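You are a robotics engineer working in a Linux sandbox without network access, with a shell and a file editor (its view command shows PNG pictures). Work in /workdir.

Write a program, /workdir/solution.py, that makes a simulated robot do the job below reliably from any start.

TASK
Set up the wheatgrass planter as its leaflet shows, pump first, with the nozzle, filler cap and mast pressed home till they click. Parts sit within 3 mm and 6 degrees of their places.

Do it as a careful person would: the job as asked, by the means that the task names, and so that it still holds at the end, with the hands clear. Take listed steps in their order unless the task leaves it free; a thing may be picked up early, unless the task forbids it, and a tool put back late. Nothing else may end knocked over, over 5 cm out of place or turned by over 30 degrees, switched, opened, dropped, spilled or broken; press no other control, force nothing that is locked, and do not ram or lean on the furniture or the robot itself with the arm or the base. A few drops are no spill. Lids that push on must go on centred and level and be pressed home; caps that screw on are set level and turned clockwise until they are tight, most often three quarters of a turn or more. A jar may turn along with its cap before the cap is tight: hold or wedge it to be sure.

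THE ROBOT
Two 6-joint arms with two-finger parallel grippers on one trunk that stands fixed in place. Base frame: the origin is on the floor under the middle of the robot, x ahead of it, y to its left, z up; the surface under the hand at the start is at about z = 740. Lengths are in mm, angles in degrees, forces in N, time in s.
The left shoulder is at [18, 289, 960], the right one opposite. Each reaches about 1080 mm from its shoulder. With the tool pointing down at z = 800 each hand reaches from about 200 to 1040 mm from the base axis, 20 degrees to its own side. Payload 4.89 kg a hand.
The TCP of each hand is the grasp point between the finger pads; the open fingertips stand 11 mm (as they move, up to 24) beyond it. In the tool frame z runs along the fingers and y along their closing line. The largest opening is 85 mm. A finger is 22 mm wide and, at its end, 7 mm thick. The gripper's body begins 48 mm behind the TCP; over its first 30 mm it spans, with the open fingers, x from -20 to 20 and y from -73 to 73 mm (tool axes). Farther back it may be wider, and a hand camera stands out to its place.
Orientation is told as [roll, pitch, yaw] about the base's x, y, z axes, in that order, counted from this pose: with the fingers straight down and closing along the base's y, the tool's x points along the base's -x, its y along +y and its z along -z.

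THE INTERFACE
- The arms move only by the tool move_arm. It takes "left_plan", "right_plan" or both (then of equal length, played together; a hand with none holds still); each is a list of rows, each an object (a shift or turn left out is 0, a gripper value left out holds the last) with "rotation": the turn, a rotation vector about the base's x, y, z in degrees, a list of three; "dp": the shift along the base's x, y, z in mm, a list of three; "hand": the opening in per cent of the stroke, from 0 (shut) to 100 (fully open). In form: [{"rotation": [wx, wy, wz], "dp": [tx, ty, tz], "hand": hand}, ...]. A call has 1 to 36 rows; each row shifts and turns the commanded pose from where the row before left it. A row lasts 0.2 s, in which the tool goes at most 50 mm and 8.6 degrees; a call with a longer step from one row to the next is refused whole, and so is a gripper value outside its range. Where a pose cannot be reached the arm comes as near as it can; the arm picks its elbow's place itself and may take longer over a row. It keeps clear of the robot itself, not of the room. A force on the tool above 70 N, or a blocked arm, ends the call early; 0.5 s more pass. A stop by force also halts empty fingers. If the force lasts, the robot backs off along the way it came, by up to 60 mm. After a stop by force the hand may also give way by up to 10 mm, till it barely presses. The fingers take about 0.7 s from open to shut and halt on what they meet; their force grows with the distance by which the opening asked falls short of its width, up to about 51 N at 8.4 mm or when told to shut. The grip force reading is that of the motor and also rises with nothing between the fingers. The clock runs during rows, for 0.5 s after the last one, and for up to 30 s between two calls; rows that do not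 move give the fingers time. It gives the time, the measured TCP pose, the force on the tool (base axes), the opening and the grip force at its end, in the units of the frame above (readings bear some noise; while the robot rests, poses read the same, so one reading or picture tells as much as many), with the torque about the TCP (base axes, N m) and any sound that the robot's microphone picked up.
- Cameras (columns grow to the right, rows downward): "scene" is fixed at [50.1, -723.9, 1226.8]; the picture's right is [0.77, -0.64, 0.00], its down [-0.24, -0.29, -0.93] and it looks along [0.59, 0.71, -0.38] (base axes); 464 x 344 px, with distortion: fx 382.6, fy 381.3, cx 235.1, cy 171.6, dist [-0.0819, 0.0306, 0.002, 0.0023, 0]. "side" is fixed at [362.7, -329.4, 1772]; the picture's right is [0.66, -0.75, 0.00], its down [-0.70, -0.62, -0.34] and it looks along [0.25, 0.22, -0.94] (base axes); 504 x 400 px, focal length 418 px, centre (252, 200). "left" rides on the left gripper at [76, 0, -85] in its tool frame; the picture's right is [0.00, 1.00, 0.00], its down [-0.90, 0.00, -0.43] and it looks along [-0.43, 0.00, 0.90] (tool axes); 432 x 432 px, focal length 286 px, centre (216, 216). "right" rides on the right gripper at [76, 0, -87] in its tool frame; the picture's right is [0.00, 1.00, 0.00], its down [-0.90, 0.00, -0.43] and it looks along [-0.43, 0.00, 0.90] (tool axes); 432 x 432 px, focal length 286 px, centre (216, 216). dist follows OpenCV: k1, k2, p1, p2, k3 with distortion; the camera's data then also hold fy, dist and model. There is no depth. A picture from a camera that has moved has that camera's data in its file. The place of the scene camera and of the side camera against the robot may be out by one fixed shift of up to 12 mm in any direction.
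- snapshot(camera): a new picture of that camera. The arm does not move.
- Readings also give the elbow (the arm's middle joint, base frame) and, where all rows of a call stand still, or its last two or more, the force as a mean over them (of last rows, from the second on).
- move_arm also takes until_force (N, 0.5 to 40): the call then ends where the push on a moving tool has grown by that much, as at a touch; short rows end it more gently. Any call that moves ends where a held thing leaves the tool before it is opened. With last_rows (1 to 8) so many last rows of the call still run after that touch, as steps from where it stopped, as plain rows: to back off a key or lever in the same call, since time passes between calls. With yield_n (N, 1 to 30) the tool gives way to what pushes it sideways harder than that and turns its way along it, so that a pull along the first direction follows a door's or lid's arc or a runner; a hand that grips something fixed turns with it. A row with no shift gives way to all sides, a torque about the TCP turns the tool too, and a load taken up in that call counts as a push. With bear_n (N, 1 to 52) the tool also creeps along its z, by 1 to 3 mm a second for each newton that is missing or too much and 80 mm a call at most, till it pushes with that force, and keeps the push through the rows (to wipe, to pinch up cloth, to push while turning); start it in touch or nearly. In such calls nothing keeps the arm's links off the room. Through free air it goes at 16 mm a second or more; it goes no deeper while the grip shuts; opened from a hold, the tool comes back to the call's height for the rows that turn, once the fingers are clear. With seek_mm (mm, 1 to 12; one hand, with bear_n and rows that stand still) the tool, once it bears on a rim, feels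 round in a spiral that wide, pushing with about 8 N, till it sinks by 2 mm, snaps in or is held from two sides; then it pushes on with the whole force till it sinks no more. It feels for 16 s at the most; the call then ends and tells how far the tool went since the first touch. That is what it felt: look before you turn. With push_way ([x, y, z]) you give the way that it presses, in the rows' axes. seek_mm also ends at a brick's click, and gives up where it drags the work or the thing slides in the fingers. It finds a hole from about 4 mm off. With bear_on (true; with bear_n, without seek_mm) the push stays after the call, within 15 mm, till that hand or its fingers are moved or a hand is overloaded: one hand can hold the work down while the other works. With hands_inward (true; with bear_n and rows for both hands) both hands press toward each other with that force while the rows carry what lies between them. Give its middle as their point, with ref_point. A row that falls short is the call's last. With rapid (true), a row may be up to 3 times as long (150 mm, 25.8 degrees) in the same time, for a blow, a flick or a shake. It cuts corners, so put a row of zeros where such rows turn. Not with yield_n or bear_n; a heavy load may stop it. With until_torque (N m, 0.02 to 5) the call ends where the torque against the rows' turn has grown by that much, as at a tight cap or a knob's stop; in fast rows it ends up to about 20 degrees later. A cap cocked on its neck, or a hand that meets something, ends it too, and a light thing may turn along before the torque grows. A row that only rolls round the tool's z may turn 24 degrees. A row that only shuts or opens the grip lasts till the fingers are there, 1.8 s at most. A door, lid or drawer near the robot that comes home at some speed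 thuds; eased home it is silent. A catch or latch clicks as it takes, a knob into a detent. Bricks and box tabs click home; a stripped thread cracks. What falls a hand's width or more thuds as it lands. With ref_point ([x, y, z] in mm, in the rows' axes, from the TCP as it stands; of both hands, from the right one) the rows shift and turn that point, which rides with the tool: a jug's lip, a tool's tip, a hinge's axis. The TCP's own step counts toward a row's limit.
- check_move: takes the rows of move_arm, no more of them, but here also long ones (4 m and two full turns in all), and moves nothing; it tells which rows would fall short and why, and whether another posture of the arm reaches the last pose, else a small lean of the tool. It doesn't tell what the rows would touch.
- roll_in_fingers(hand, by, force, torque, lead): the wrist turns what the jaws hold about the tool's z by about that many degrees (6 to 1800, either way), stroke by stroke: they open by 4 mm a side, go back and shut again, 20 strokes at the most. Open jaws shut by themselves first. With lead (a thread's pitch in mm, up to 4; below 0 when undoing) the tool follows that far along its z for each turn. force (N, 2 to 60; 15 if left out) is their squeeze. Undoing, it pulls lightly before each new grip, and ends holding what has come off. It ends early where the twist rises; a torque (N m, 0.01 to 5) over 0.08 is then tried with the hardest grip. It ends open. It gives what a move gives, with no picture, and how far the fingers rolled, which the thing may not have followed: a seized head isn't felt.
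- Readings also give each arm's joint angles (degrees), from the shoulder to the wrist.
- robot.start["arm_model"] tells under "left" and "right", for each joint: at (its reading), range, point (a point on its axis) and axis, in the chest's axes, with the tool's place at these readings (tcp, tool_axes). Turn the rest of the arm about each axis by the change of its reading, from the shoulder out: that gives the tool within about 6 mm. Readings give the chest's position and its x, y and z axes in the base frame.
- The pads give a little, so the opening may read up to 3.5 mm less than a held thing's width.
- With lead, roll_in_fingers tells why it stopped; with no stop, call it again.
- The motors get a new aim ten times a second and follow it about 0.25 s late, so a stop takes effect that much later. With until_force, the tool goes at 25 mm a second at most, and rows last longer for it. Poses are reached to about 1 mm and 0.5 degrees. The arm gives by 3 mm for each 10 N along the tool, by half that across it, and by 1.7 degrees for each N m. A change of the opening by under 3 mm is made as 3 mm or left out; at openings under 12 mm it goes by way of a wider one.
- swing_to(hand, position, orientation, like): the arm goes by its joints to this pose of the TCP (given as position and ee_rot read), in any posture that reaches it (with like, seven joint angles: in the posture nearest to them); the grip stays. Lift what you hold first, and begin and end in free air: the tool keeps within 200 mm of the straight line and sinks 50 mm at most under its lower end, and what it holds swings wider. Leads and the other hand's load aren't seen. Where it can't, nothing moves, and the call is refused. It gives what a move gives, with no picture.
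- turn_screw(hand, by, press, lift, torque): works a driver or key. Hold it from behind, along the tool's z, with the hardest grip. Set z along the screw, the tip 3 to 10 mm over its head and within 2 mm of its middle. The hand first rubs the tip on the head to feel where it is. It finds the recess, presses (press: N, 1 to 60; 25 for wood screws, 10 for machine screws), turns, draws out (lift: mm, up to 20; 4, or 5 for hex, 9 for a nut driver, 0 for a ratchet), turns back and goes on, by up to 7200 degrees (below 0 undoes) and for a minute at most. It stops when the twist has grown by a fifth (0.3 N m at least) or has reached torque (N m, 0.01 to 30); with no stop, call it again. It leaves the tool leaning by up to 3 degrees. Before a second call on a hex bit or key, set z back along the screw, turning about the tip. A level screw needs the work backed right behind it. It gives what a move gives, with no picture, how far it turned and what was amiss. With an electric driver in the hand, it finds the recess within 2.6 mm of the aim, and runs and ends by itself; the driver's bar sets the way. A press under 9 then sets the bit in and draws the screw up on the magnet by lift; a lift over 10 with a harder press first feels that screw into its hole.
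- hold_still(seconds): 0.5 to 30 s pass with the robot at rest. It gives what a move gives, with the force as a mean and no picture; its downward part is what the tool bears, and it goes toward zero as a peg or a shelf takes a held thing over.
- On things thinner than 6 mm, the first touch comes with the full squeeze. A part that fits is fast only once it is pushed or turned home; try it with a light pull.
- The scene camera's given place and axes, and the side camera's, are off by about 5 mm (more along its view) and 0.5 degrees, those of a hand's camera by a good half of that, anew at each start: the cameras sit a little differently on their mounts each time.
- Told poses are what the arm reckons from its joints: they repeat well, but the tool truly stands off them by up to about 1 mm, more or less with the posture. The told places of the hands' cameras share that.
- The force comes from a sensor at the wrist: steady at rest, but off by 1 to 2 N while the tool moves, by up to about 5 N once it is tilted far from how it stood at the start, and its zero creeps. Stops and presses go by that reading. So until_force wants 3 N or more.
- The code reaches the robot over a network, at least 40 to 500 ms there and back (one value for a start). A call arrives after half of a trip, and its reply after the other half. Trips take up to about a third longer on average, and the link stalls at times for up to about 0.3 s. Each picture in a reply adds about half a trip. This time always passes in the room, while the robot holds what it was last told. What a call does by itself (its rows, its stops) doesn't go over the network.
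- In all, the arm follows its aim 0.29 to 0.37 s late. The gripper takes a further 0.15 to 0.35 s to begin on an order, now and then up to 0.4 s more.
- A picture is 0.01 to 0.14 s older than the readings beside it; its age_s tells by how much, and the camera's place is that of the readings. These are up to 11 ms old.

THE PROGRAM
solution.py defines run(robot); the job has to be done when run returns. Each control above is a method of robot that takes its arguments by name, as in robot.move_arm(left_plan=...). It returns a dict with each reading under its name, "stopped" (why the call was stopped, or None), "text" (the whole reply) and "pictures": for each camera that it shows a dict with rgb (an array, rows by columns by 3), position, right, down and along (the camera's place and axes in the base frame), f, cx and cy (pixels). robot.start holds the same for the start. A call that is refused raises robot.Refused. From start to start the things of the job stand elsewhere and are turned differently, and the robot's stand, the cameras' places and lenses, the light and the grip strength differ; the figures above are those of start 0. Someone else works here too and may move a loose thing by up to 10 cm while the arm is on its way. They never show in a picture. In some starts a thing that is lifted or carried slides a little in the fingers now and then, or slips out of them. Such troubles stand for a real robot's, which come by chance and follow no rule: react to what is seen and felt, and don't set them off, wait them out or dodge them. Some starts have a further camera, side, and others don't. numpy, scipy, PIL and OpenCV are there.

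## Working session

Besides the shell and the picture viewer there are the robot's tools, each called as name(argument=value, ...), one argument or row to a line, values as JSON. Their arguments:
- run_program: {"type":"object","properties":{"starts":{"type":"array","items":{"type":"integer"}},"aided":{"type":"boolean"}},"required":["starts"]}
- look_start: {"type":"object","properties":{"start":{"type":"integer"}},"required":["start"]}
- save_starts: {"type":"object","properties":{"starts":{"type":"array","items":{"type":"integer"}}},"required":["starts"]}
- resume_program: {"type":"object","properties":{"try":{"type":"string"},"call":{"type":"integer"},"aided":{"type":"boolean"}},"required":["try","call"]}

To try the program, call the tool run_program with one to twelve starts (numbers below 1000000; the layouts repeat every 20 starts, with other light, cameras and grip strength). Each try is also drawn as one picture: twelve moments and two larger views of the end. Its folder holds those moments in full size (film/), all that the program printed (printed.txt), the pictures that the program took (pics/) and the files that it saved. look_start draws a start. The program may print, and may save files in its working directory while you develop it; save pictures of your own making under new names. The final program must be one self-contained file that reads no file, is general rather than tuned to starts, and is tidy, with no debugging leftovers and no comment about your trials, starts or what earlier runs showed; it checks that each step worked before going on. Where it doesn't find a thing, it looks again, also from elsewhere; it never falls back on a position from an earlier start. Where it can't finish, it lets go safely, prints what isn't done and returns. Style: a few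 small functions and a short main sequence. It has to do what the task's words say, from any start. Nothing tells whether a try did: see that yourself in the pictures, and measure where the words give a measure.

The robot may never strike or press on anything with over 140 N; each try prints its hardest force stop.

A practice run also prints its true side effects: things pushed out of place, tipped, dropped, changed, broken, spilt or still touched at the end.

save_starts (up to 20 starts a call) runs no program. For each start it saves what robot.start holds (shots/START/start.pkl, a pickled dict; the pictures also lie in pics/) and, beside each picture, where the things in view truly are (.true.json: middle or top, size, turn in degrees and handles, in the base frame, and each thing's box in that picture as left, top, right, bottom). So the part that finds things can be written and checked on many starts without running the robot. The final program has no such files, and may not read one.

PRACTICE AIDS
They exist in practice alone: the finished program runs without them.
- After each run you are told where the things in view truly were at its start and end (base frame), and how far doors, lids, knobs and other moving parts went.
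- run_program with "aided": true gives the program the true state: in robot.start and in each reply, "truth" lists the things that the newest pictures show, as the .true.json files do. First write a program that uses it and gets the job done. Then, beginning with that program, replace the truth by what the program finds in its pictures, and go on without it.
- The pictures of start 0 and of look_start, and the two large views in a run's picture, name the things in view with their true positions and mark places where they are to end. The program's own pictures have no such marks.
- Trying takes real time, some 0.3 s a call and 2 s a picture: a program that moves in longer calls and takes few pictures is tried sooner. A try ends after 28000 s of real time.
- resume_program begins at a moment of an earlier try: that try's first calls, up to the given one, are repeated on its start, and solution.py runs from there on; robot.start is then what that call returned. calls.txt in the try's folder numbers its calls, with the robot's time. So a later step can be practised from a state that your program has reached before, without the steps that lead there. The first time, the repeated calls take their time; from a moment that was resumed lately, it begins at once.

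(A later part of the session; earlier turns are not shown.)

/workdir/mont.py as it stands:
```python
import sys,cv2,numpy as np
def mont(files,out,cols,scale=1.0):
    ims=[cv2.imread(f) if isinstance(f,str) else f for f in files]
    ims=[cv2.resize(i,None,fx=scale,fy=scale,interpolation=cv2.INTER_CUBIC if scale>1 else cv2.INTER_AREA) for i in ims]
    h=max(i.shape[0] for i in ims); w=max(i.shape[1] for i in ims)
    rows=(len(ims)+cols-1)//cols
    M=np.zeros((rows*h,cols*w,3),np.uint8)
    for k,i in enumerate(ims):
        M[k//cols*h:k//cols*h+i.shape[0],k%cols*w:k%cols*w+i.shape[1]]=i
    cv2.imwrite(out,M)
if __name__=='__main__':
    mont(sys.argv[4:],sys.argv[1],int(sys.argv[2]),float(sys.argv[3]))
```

View /workdir/v/a.png

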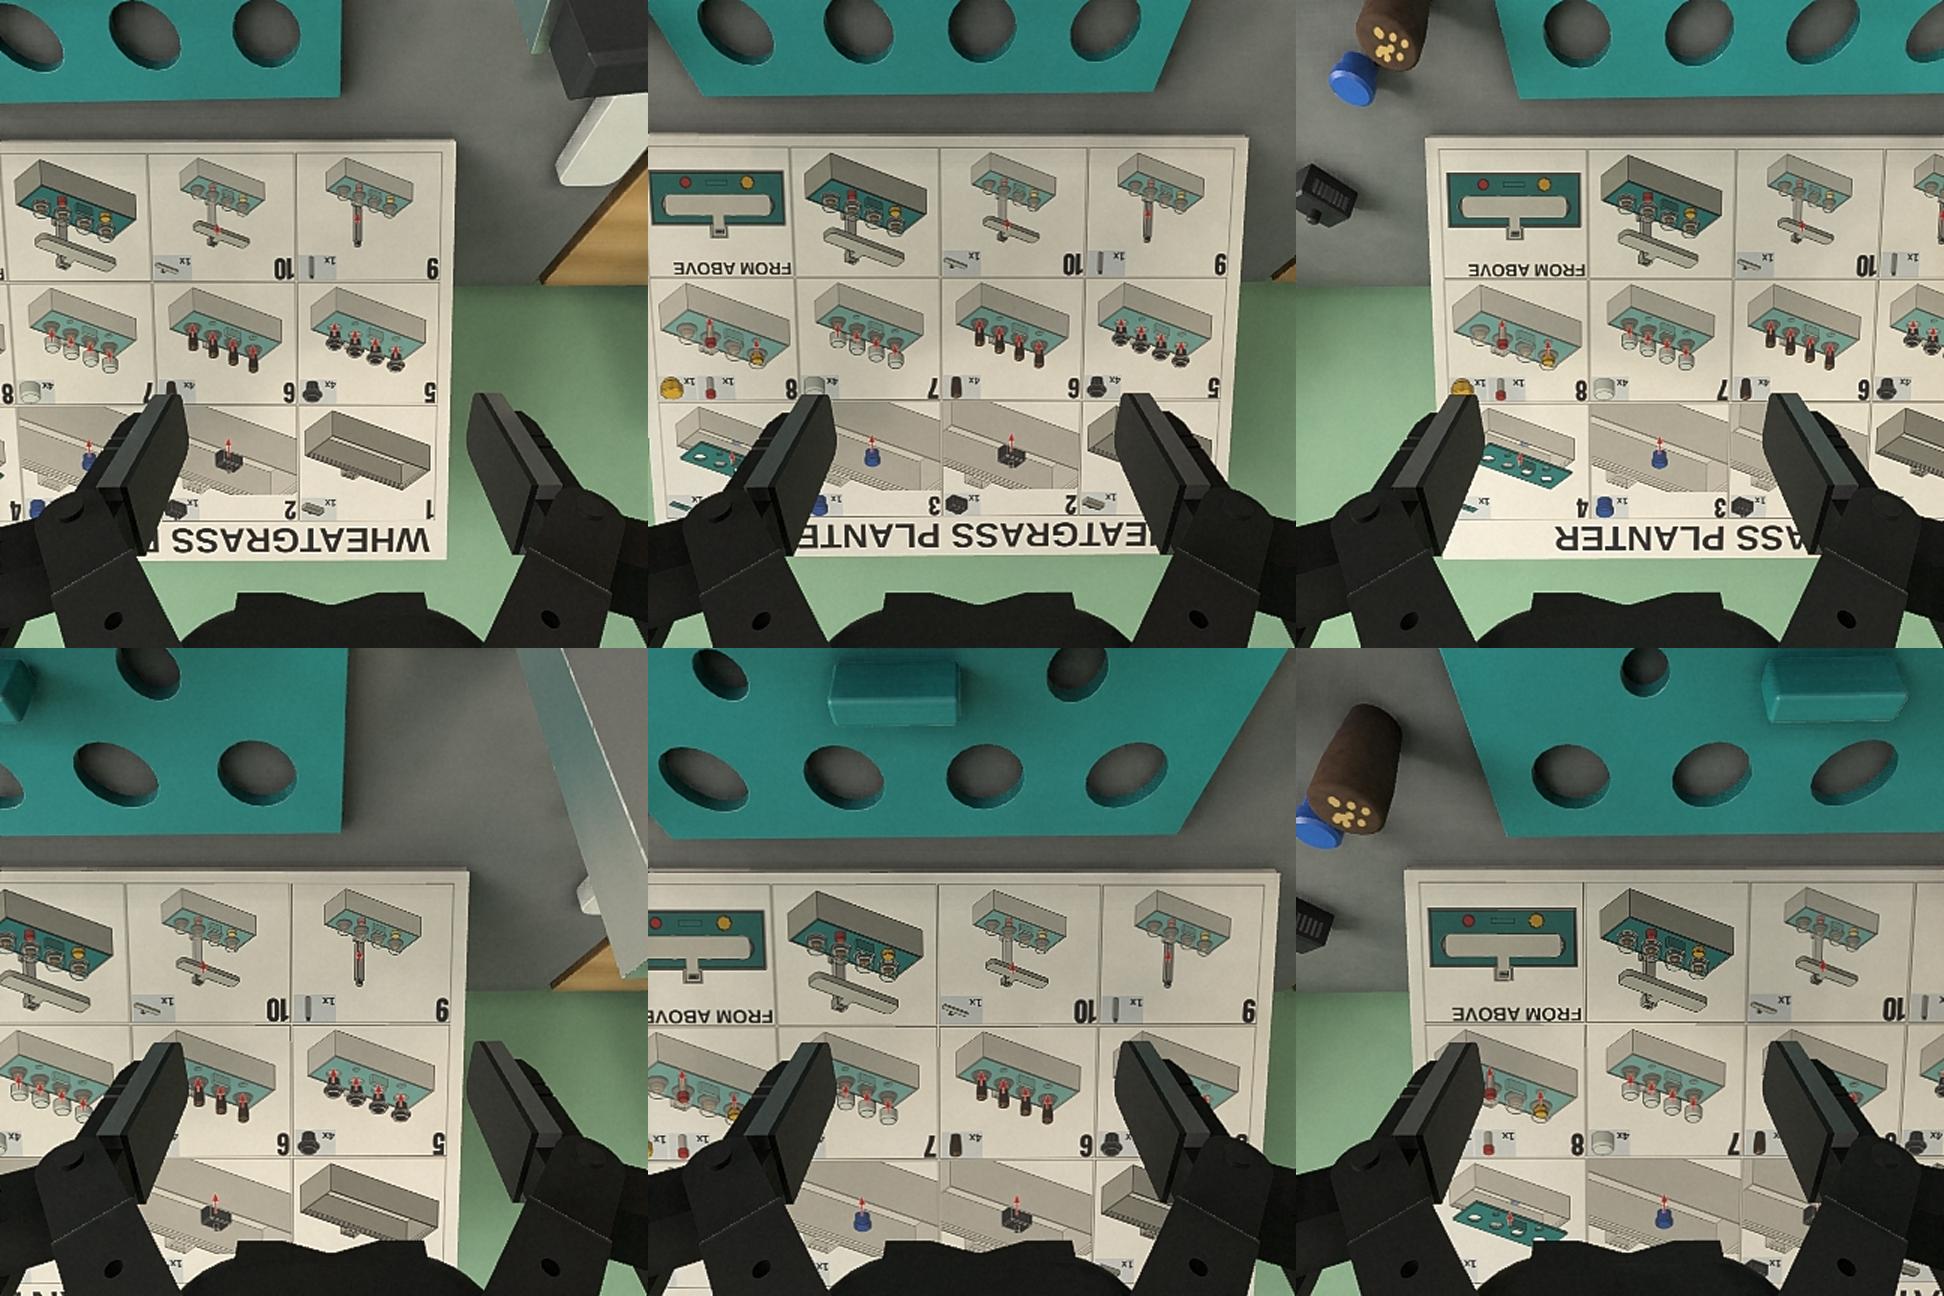

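View /workdir/runs/002_start0/film.png

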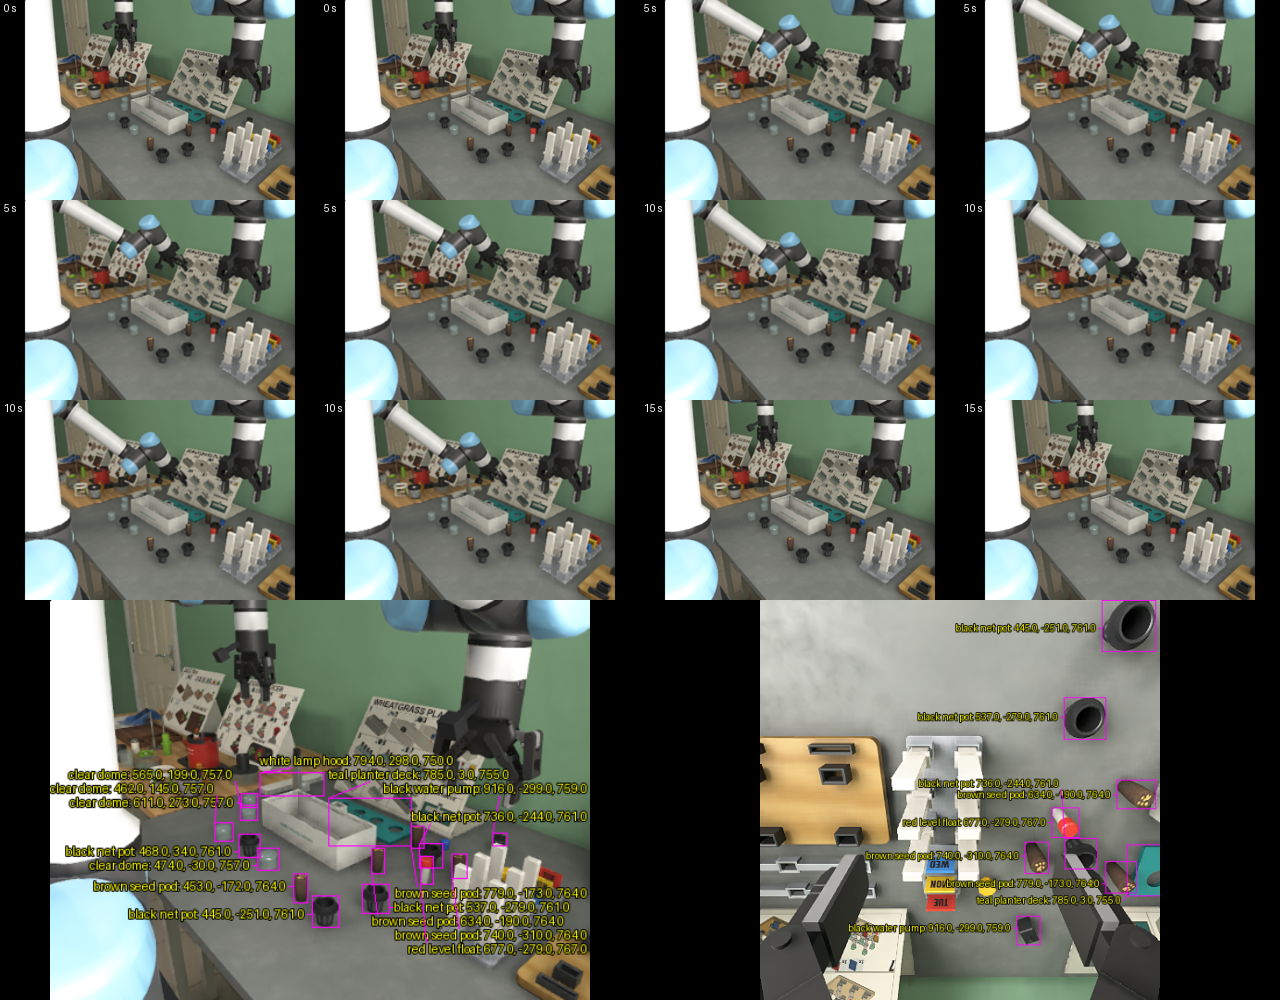

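```bash
cd /workdir; cat > cam.py <<'E'
import json,cv2,numpy as np
def load(f):
    f=f.replace('.png','').replace('.json','')
    c=json.load(open(f+'.json'))
    for k in('position','right','down','along'): c[k]=np.array(c[k],float)
    c['rgb']=cv2.imread(f+'.png')[:,:,::-1].copy()
    return c
def ray(c,u,v):
    d=c['along']+c['right']*(u-c['cx'])/c['f']+c['down']*(v-c['cy'])/c['f']
    return d/np.linalg.norm(d)
def onz(c,u,v,z):
    d=ray(c,u,v); return c['position']+d*(z-c['position'][2])/d[2]
def proj(c,P):
    q=np.asarray(P,float)-c['position']; z=q@c['along']
    return np.stack([c['cx']+c['f']*(q@c['right'])/z,c['cy']+c['f']*(q@c['down'])/z],-1)
def tri(obs):
    A=np.zeros((3,3));b=np.zeros(3)
    for c,u,v in obs:
        d=ray(c,u,v);M=np.eye(3)-np.outer(d,d);A+=M;b+=M@c['position']
    P=np.linalg.solve(A,b)
    return P.round(1),[np.round(proj(c,P)-(u,v),1).tolist() for c,u,v in obs]
def ortho(c,x0,x1,y0,y1,z,s):
    # top view: picture up = +x, picture left = +y
    xs=x1-np.arange(int((x1-x0)*s))/s; ys=y1-np.arange(int((y1-y0)*s))/s
    X,Y=np.meshgrid(xs,ys,indexing='ij')
    uv=proj(c,np.stack([X,Y,np.full_like(X,z)],-1)).astype(np.float32)
    return cv2.remap(c['rgb'],uv[...,0]-.5,uv[...,1]-.5,cv2.INTER_CUBIC)
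E
python3 - <<'E'
from cam import *
P='runs/002_start0/pics/'
a=load(P+'004_left');b=load(P+'011_left');c=load(P+'007_left')
print(tri([(a,455/1.5,141/1.5),(b,468/1.5,(871-648)/1.5),(c,(1248-648)/1.5,135/1.5)]))
print(tri([(a,447/1.5,559/1.5),(c,(1217-648)/1.5,555/1.5)]))
print(tri([(a,443/1.5,282/1.5),(b,450/1.5,(1024-648)/1.5),(c,(1226-648)/1.5,279/1.5)]))
d=load(P+'009_left');e=load(P+'016_left')
print(tri([(d,(1425-1296)/1.5,136/1.5),(e,(1405-1296)/1.5,(870-648)/1.5)]))
im=cv2.imread(P+'014_left.png')[::-1,::-1]
im2=cv2.imread(P+'016_left.png')[::-1,::-1]
im3=cv2.imread(P+'007_left.png')[::-1,::-1]
from mont import mont
mont([im[:290].copy(),im2[:290].copy()],'v/a.png',1,3.5)
E
```

```text
(array([879.8, 218.1, 741.9]), [[0.2, -0.8], [-0.3, -0.2], [-0.1, 1.0]])
(array([1049.1,  224.3, 1004.3]), [[0.1, 0.7], [-0.1, -0.7]])
(array([932.5, 212.5, 822.4]), [[-0.9, 0.3], [0.8, -0.3], [0.2, 0.0]])
(array([ 875.3, -199. ,  744.7]), [[0.5, 0.2], [-0.6, -0.2]])
```

View /workdir/v/a.png

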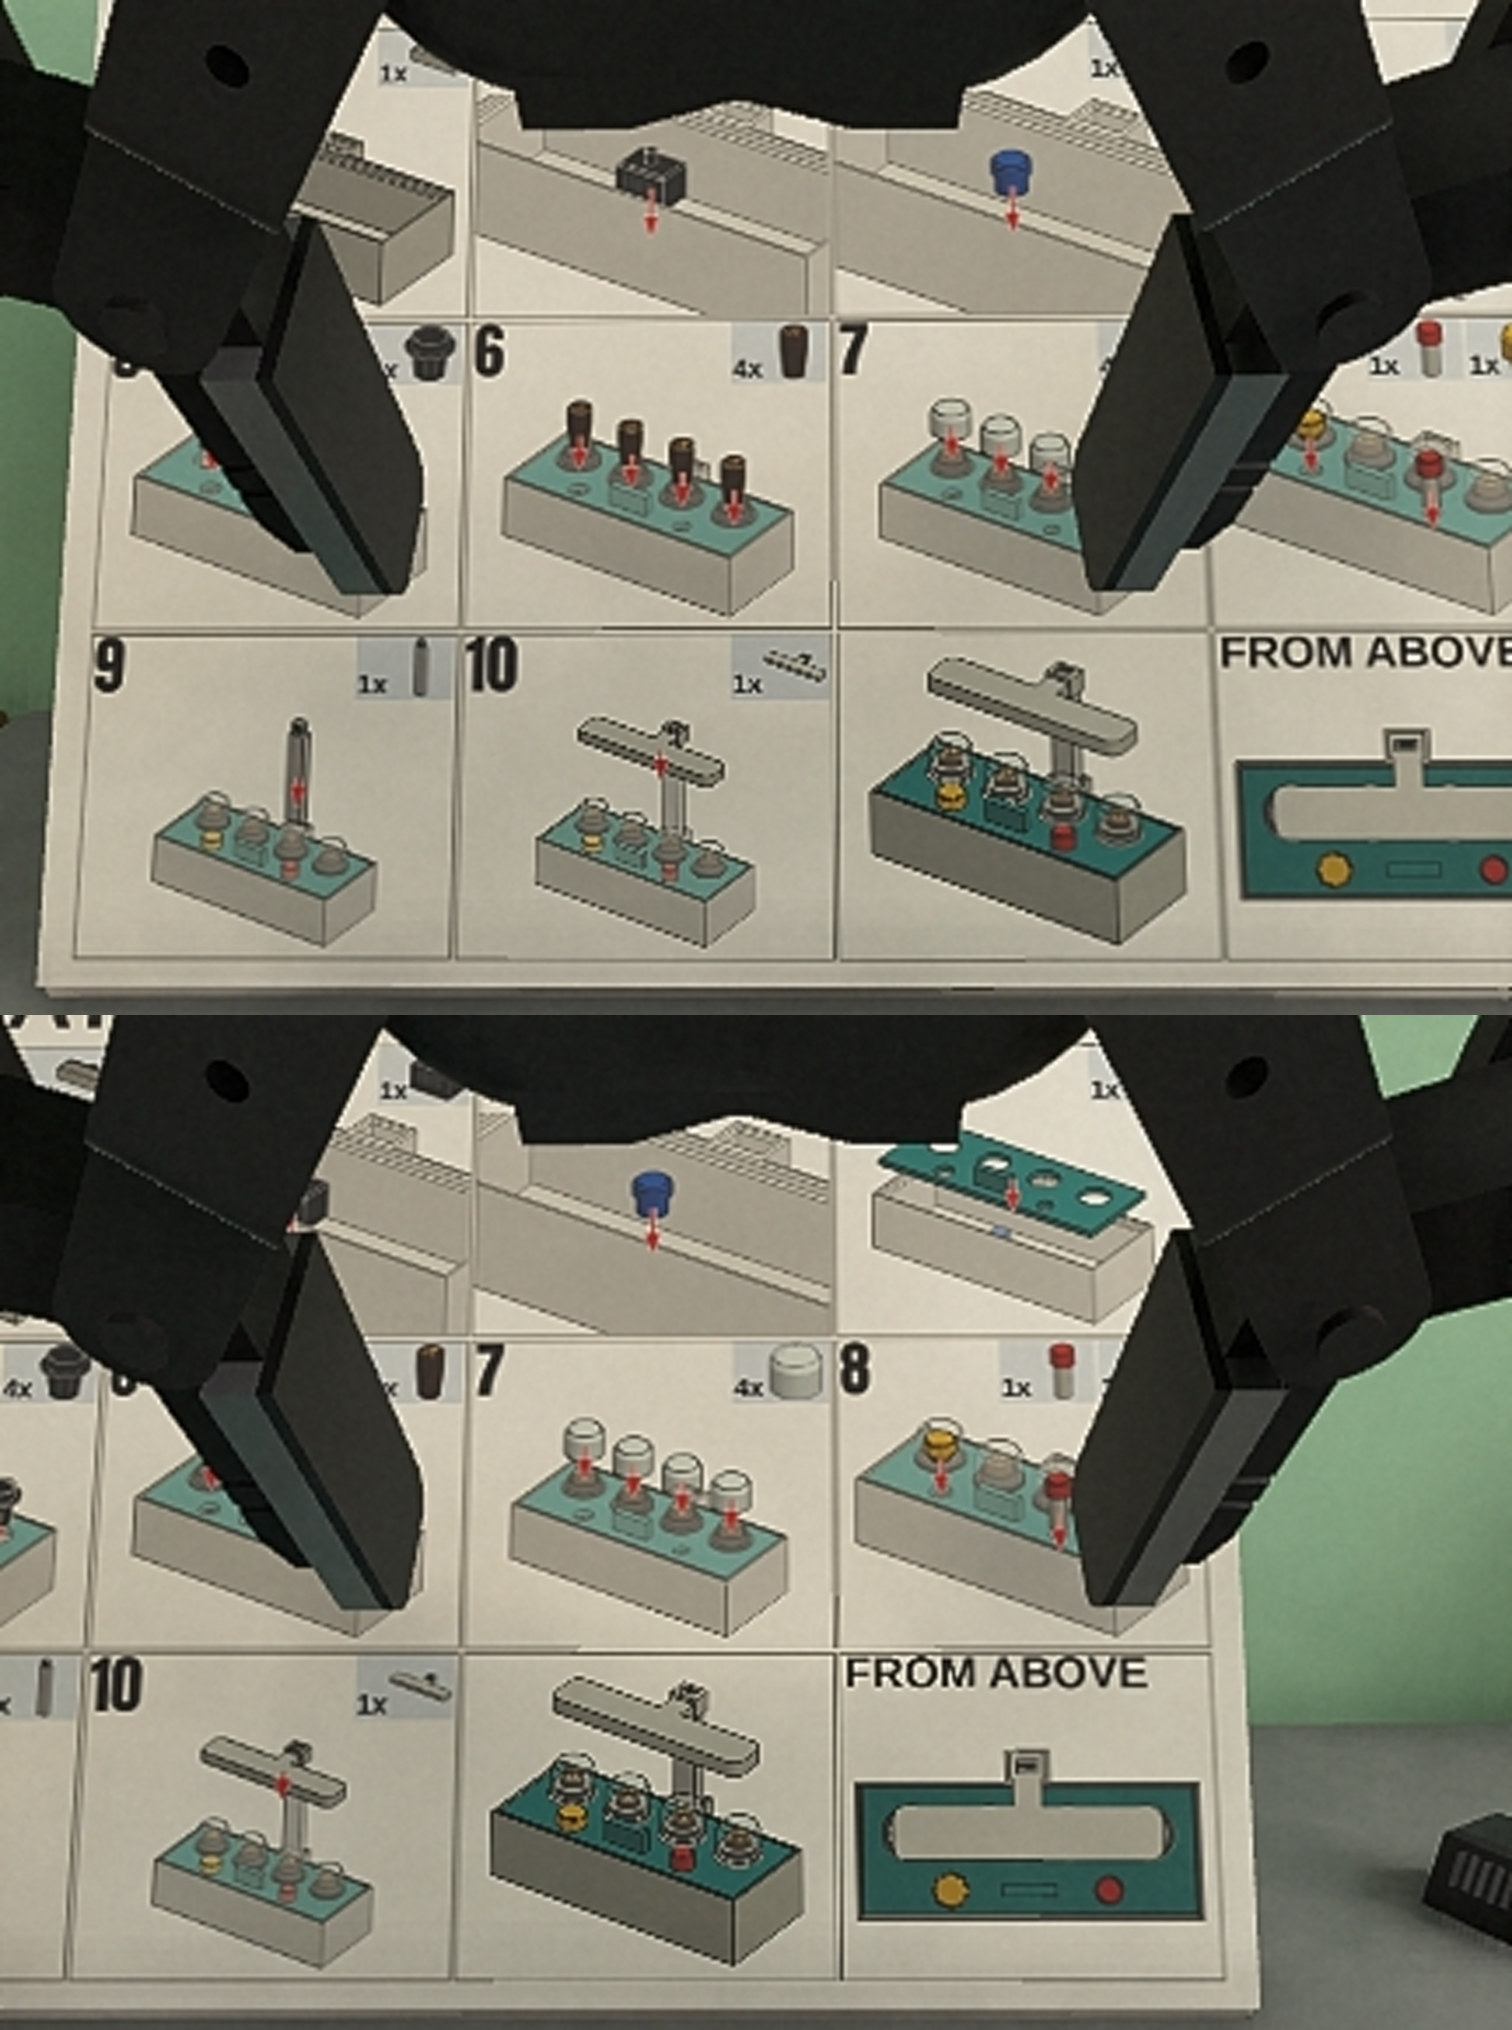

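```bash
cd /workdir; python3 - <<'E'
from cam import *
P='shots/0/pics/000_'
L=load(P+'left');R=load(P+'right');S=load(P+'side');C=load(P+'scene')
f=lambda c,u,v,ox,oy:(c,(u-ox)/2,(v-oy)/2)
l=lambda u,v:f(L,u,v,0,864); r=lambda u,v:f(R,u,v,1008,864); s=lambda u,v:f(S,u,v,1008,0)
print('cap',tri([r(1498,1483),s(1786,434)]))
print('noz',tri([l(48,1463),s(1691,352)]))
print('tank',tri([l(457,1212),s(1353,298)]),tri([l(457,1360),s(1411,243)]),tri([l(12,1210),s(1517,448)]),tri([l(60,1361),s(1576,377)]))
print('socket',tri([l(262,1377),s(1499,298)]))
print('stand',onz(*l(508,1350),745), onz(*s(1410,233),745))
print('masttop',tri([l(540,1480),f(C,424,256,0,0)]))
print('cradle',tri([l(268,1248),s(1461,357)]))
E
cat > lib0.py <<'E'
import numpy as np
from scipy.spatial.transform import Rotation as Rot
R0=np.diag([-1.,1,-1])
def rot(rpy):
    return Rot.from_euler('xyz', rpy, degrees=True)

class Bot:
    def __init__(s, robot):
        s.r = robot; s.last = robot.start
    def go(s, h, p, rpy=(0,0,0), hand=None, **kw):
        p0 = np.array(s.last[h+'_position']); r0 = rot(s.last[h+'_ee_rot'])
        d = np.array(p)-p0; w = (rot(rpy)*r0.inv()).as_rotvec(degrees=True)
        n = int(max(np.linalg.norm(d)/40, np.linalg.norm(w)/8))+1
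        rows = [dict(dp=list(d/n), rotation=list(w/n)) for _ in range(n)]
        if hand is not None: rows[0]['hand'] = hand
        s.last = s.r.move_arm(**{h+'_plan': rows}, **kw)
        print(h, np.round(p,1), rpy, '->', s.last[h+'_position'], s.last[h+'_ee_rot'], s.last['stopped'], s.last['time'])
        return s.last
    def aim(s,h,target,dist,pitch,yaw=0,roll=0,lift=0,up=0):
        R=rot((roll,pitch,yaw)).as_matrix()@R0
        along=R@np.array([-.43,0,.9]); down=R@np.array([-.9,0,-.43])
        cam=np.array(target)-along*dist+down*dist*up
        p=cam-R@np.array([76,0,-86])
        if lift:
            p0=np.array(s.last[h+'_position']); 
            s.go(h,[p0[0],p0[1],max(lift,p0[2])],s.last[h+'_ee_rot'])
            s.go(h,[p[0],p[1],max(lift,p[2])],(roll,pitch,yaw))
        s.go(h,p,(roll,pitch,yaw))
        return s.r.snapshot(camera=h)
E
```

```text
cap (array([ 843.7, -377.6,  728.4]), [[-1.7, 0.7], [-1.2, -0.3]])
noz (array([ 838.8, -221.6,  747.3]), [[1.3, 3.8], [-0.8, 2.6]])
tank (array([582.5, 141.3, 810.4]), [[0.8, 5.6], [-1.4, 2.3]]) (array([695.7, 145.8, 797.2]), [[1.9, 3.6], [-0.3, 2.2]]) (array([ 580.6, -143. ,  796. ]), [[0.3, 1.3], [-0.4, 0.6]]) (array([ 693.7, -139.6,  801.5]), [[1.0, 3.4], [-0.8, 1.8]])
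socket (array([709.9,   3.6, 800.6]), [[1.7, 4.6], [-0.8, 2.7]])
stand [712.40864147 187.25412654 745.        ] [729.79726045 187.82270259 745.        ]
masttop (array([706.1, 184. , 906.4]), [[-1.3, 4.6], [-1.3, 1.1]])
cradle (array([630.3,   3.1, 748.1]), [[1.0, 4.9], [-1.4, 2.4]])
```

```bash
cd /workdir; cat lib0.py > solution.py; cat >> solution.py <<'E'

def run(robot):
    b = Bot(robot)
    # tank
    b.aim('left',[635,0,770],260,25.5,lift=1000,up=.1)
    b.aim('left',[635,0,750],170,25.5)
    b.aim('left',[635,0,750],190,0)
    b.aim('left',[635,0,750],190,45)
    b.aim('left',[635,0,750],190,0,yaw=-80,lift=1000)
    b.aim('left',[705,0,800],150,25.5,lift=1000)
    b.aim('left',[705,0,800],140,0)
    b.aim('left',[785,0,750],230,25.5,lift=950,up=.1)
    b.aim('left',[785,0,750],190,0)
    # mast
    b.aim('left',[710,186,900],140,25.5,lift=1020)
    b.aim('left',[710,186,850],230,-30,lift=1020,up=.1)
    b.aim('left',[710,186,780],230,-25,up=.1)
    b.aim('left',[710,186,830],260,-20,yaw=-80,lift=1020,up=.1)
    # hood
    b.aim('left',[794,298,750],290,25.5,lift=1020,up=.1)
    b.aim('left',[794,280,750],200,15,yaw=-90,lift=1020)
    b.aim('left',[794,280,750],200,-10,yaw=0,lift=1020)
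    # dome
    b.aim('left',[462,145,757],140,25.5,lift=1020)
    b.aim('left',[462,145,757],150,-30)
    b.go('left',[500,350,1020],(0,0,0))
    for t in ([916,-299,759],[836,-222,750],[838,-377,750],[677,-279,767],[445,-251,761],[453,-172,764]):
        b.aim('right',t,150,25.5,lift=950)
        b.aim('right',t,150,-20 if t[0]>700 or t[0]<500 else 0,lift=0)
    b.go('right',[500,-350,1020],(0,0,0))
E
```

```text
(no output)
```

run_program(
  starts=[0],
)

```text
start 0: the program ran to its end; ended at 123 s after 96 calls; force stops 0; side effects: none; picture: runs/003_start0/film.png
truly, at the start (base frame, mm): black water pump middle [916.0, -299.0, 759.0], turned 27.0 degrees; teal planter deck middle [785.0, 3.0, 755.0], turned -89.0 degrees; black net pot middle [468.0, 34.0, 761.0], turned 0.0 degrees; brown seed pod middle [779.0, -173.0, 764.0], turned -129.0 degrees; clear dome middle [474.0, -30.0, 757.0], turned -103.0 degrees; black net pot middle [445.0, -251.0, 761.0], turned 84.0 degrees; brown seed pod middle [453.0, -172.0, 764.0], turned 107.0 degrees; clear dome middle [611.0, 273.0, 757.0], turned -12.0 degrees; black net pot middle [537.0, -279.0, 761.0], turned -142.0 degrees; brown seed pod middle [634.0, -190.0, 764.0], turned 69.0 degrees; clear dome middle [462.0, 145.0, 757.0], turned 100.0 degrees; black net pot middle [736.0, -244.0, 761.0], turned 17.0 degrees; brown seed pod middle [740.0, -310.0, 764.0], turned -84.0 degrees; clear dome middle [565.0, 199.0, 757.0], turned -98.0 degrees; red level float middle [677.0, -279.0, 767.0], turned -80.0 degrees; white lamp hood middle [794.0, 298.0, 750.0], turned -180.0 degrees
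truly, at the end (base frame, mm): black water pump middle [916.0, -299.0, 759.0], turned 27.0 degrees; teal planter deck middle [785.0, 3.0, 755.0], turned -89.0 degrees; black net pot middle [468.0, 34.0, 761.0], turned 0.0 degrees; brown seed pod middle [779.0, -173.0, 764.0], turned -129.0 degrees; clear dome middle [474.0, -30.0, 757.0], turned -103.0 degrees; black net pot middle [445.0, -251.0, 761.0], turned 84.0 degrees; brown seed pod middle [453.0, -172.0, 764.0], turned 107.0 degrees; clear dome middle [611.0, 273.0, 757.0], turned -12.0 degrees; black net pot middle [537.0, -279.0, 761.0], turned -142.0 degrees; brown seed pod middle [634.0, -190.0, 764.0], turned 69.0 degrees; clear dome middle [462.0, 145.0, 757.0], turned 100.0 degrees; black net pot middle [736.0, -244.0, 761.0], turned 17.0 degrees; brown seed pod middle [740.0, -310.0, 764.0], turned -84.0 degrees; clear dome middle [565.0, 199.0, 757.0], turned -98.0 degrees; red level float middle [677.0, -279.0, 767.0], turned -80.0 degrees; white lamp hood middle [794.0, 298.0, 750.0], turned -180.0 degrees
2
left [ 500  350 1020] (0, 0, 0) -> [500.2, 349.6, 1020.0] [-0.1, 0.0, -0.2] None 77.7
right [ 570.9 -425.7 1007.8] [0.0, 0.2, 0.3] -> [570.8, -425.8, 1007.9] [0.0, 0.2, 0.3] None 78.7
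right [ 947.5 -299.   950. ] (0, 25.5, 0) -> [854.0, -329.8, 962.8] [-0.1, 19.0, 0.2] None 81.4
right [ 947.5 -299.   798.3] (0, 25.5, 0) -> [856.8, -328.9, 954.6] [0.0, 19.0, 0.1] None 82.3
right [ 910. -299.  809.] (0, -20, 0) -> [909.9, -299.0, 809.3] [0.1, -19.8, 0.1] None 84.4
right [ 909.9 -299.   950. ] [0.1, -19.8, 0.1] -> [909.6, -299.2, 949.1] [0.2, -19.9, 0.0] None 86.1
right [ 867.5 -222.   950. ] (0, 25.5, 0) -> [878.9, -243.9, 950.8] [0.0, 11.8, 0.0] None 88.0
right [ 867.5 -222.   789.3] (0, 25.5, 0) -> [872.4, -237.4, 895.4] [0.2, 16.2, 0.1] None 89.2
right [ 830. -222.  800.] (0, -20, 0) -> [830.3, -221.7, 800.1] [0.0, -20.0, -0.5] None 91.2
right [ 830.3 -221.7  950. ] [0.0, -20.0, -0.5] -> [830.4, -222.0, 949.6] [-0.1, -20.0, -0.5] None 93.0
right [ 869.5 -377.   950. ] (0, 25.5, 0) -> [862.6, -354.5, 949.5] [0.1, 18.4, -0.1] None 95.0
right [ 869.5 -377.   789.3] (0, 25.5, 0) -> [866.8, -377.2, 789.3] [0.2, 25.3, 0.3] None 97.1
right [ 832. -377.  800.] (0, -20, 0) -> [834.5, -377.2, 800.9] [-0.1, -19.6, 0.2] None 99.3
right [ 834.5 -377.2  950. ] [-0.1, -19.6, 0.2] -> [834.1, -376.9, 949.9] [-0.1, -19.5, 0.2] None 101.0
right [ 708.5 -279.   950. ] (0, 25.5, 0) -> [709.0, -279.2, 950.2] [-0.2, 25.1, -0.2] None 103.0
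right [ 708.5 -279.   806.3] (0, 25.5, 0) -> [709.0, -278.8, 805.6] [0.1, 25.8, -0.1] None 104.6
right [ 688.5 -279.   816. ] (0, 0, 0) -> [688.2, -278.7, 816.7] [-0.1, -0.2, -0.1] None 106.3
right [ 688.2 -278.7  950. ] [-0.1, -0.2, -0.1] -> [688.3, -278.7, 949.5] [-0.1, -0.2, -0.1] None 108.0
right [ 476.5 -251.   950. ] (0, 25.5, 0) -> [476.6, -251.4, 950.6] [-0.1, 25.5, 0.1] None 110.0
right [ 476.5 -251.   800.3] (0, 25.5, 0) -> [476.4, -250.3, 799.7] [0.0, 25.8, 0.2] None 111.6
right [ 439. -251.  811.] (0, -20, 0) -> [439.3, -251.4, 811.2] [0.2, -20.0, 0.0] None 113.7
right [ 439.3 -251.4  950. ] [0.2, -20.0, 0.0] -> [438.9, -251.5, 949.9] [0.2, -20.0, 0.0] None 115.4
right [ 484.5 -172.   950. ] (0, 25.5, 0) -> [485.2, -172.3, 950.1] [0.0, 25.1, 0.0] None 117.4
right [ 484.5 -172.   803.3] (0, 25.5, 0) -> [483.9, -171.5, 803.0] [0.0, 25.9, 0.0] None 119.0
right [ 447. -172.  814.] (0, -20, 0) -> [448.2, -172.6, 813.6] [0.1, -20.2, 0.0] None 121.1
right [ 500 -350 1020] (0, 0, 0) -> [498.8, -349.8, 1020.1] [0.0, 0.0, -0.1] None 123.4
```

```bash
cd /workdir; cd runs/003_start0/pics; ls *.png | tr '\n' ' '; cd /workdir; F=($(ls runs/003_start0/pics/*left.png | tail -n +2)); python3 mont.py v/a.png 3 1.5 ${F[@]:0:9};  python3 mont.py v/b.png 3 1.5 ${F[@]:9:9}; python3 mont.py v/c.png 4 1.15 $(ls runs/003_start0/pics/*right.png | tail -n +2)
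```

```text
000_left.png 000_right.png 000_scene.png 000_side.png 005_left.png 007_left.png 009_left.png 012_left.png 017_left.png 022_left.png 024_left.png 029_left.png 031_left.png 036_left.png 041_left.png 043_left.png 048_left.png 053_left.png 058_left.png 063_left.png 068_left.png 070_left.png 076_right.png 079_right.png 083_right.png 086_right.png 091_right.png 093_right.png 098_right.png 100_right.png 105_right.png 107_right.png 112_right.png 114_right.png 
```

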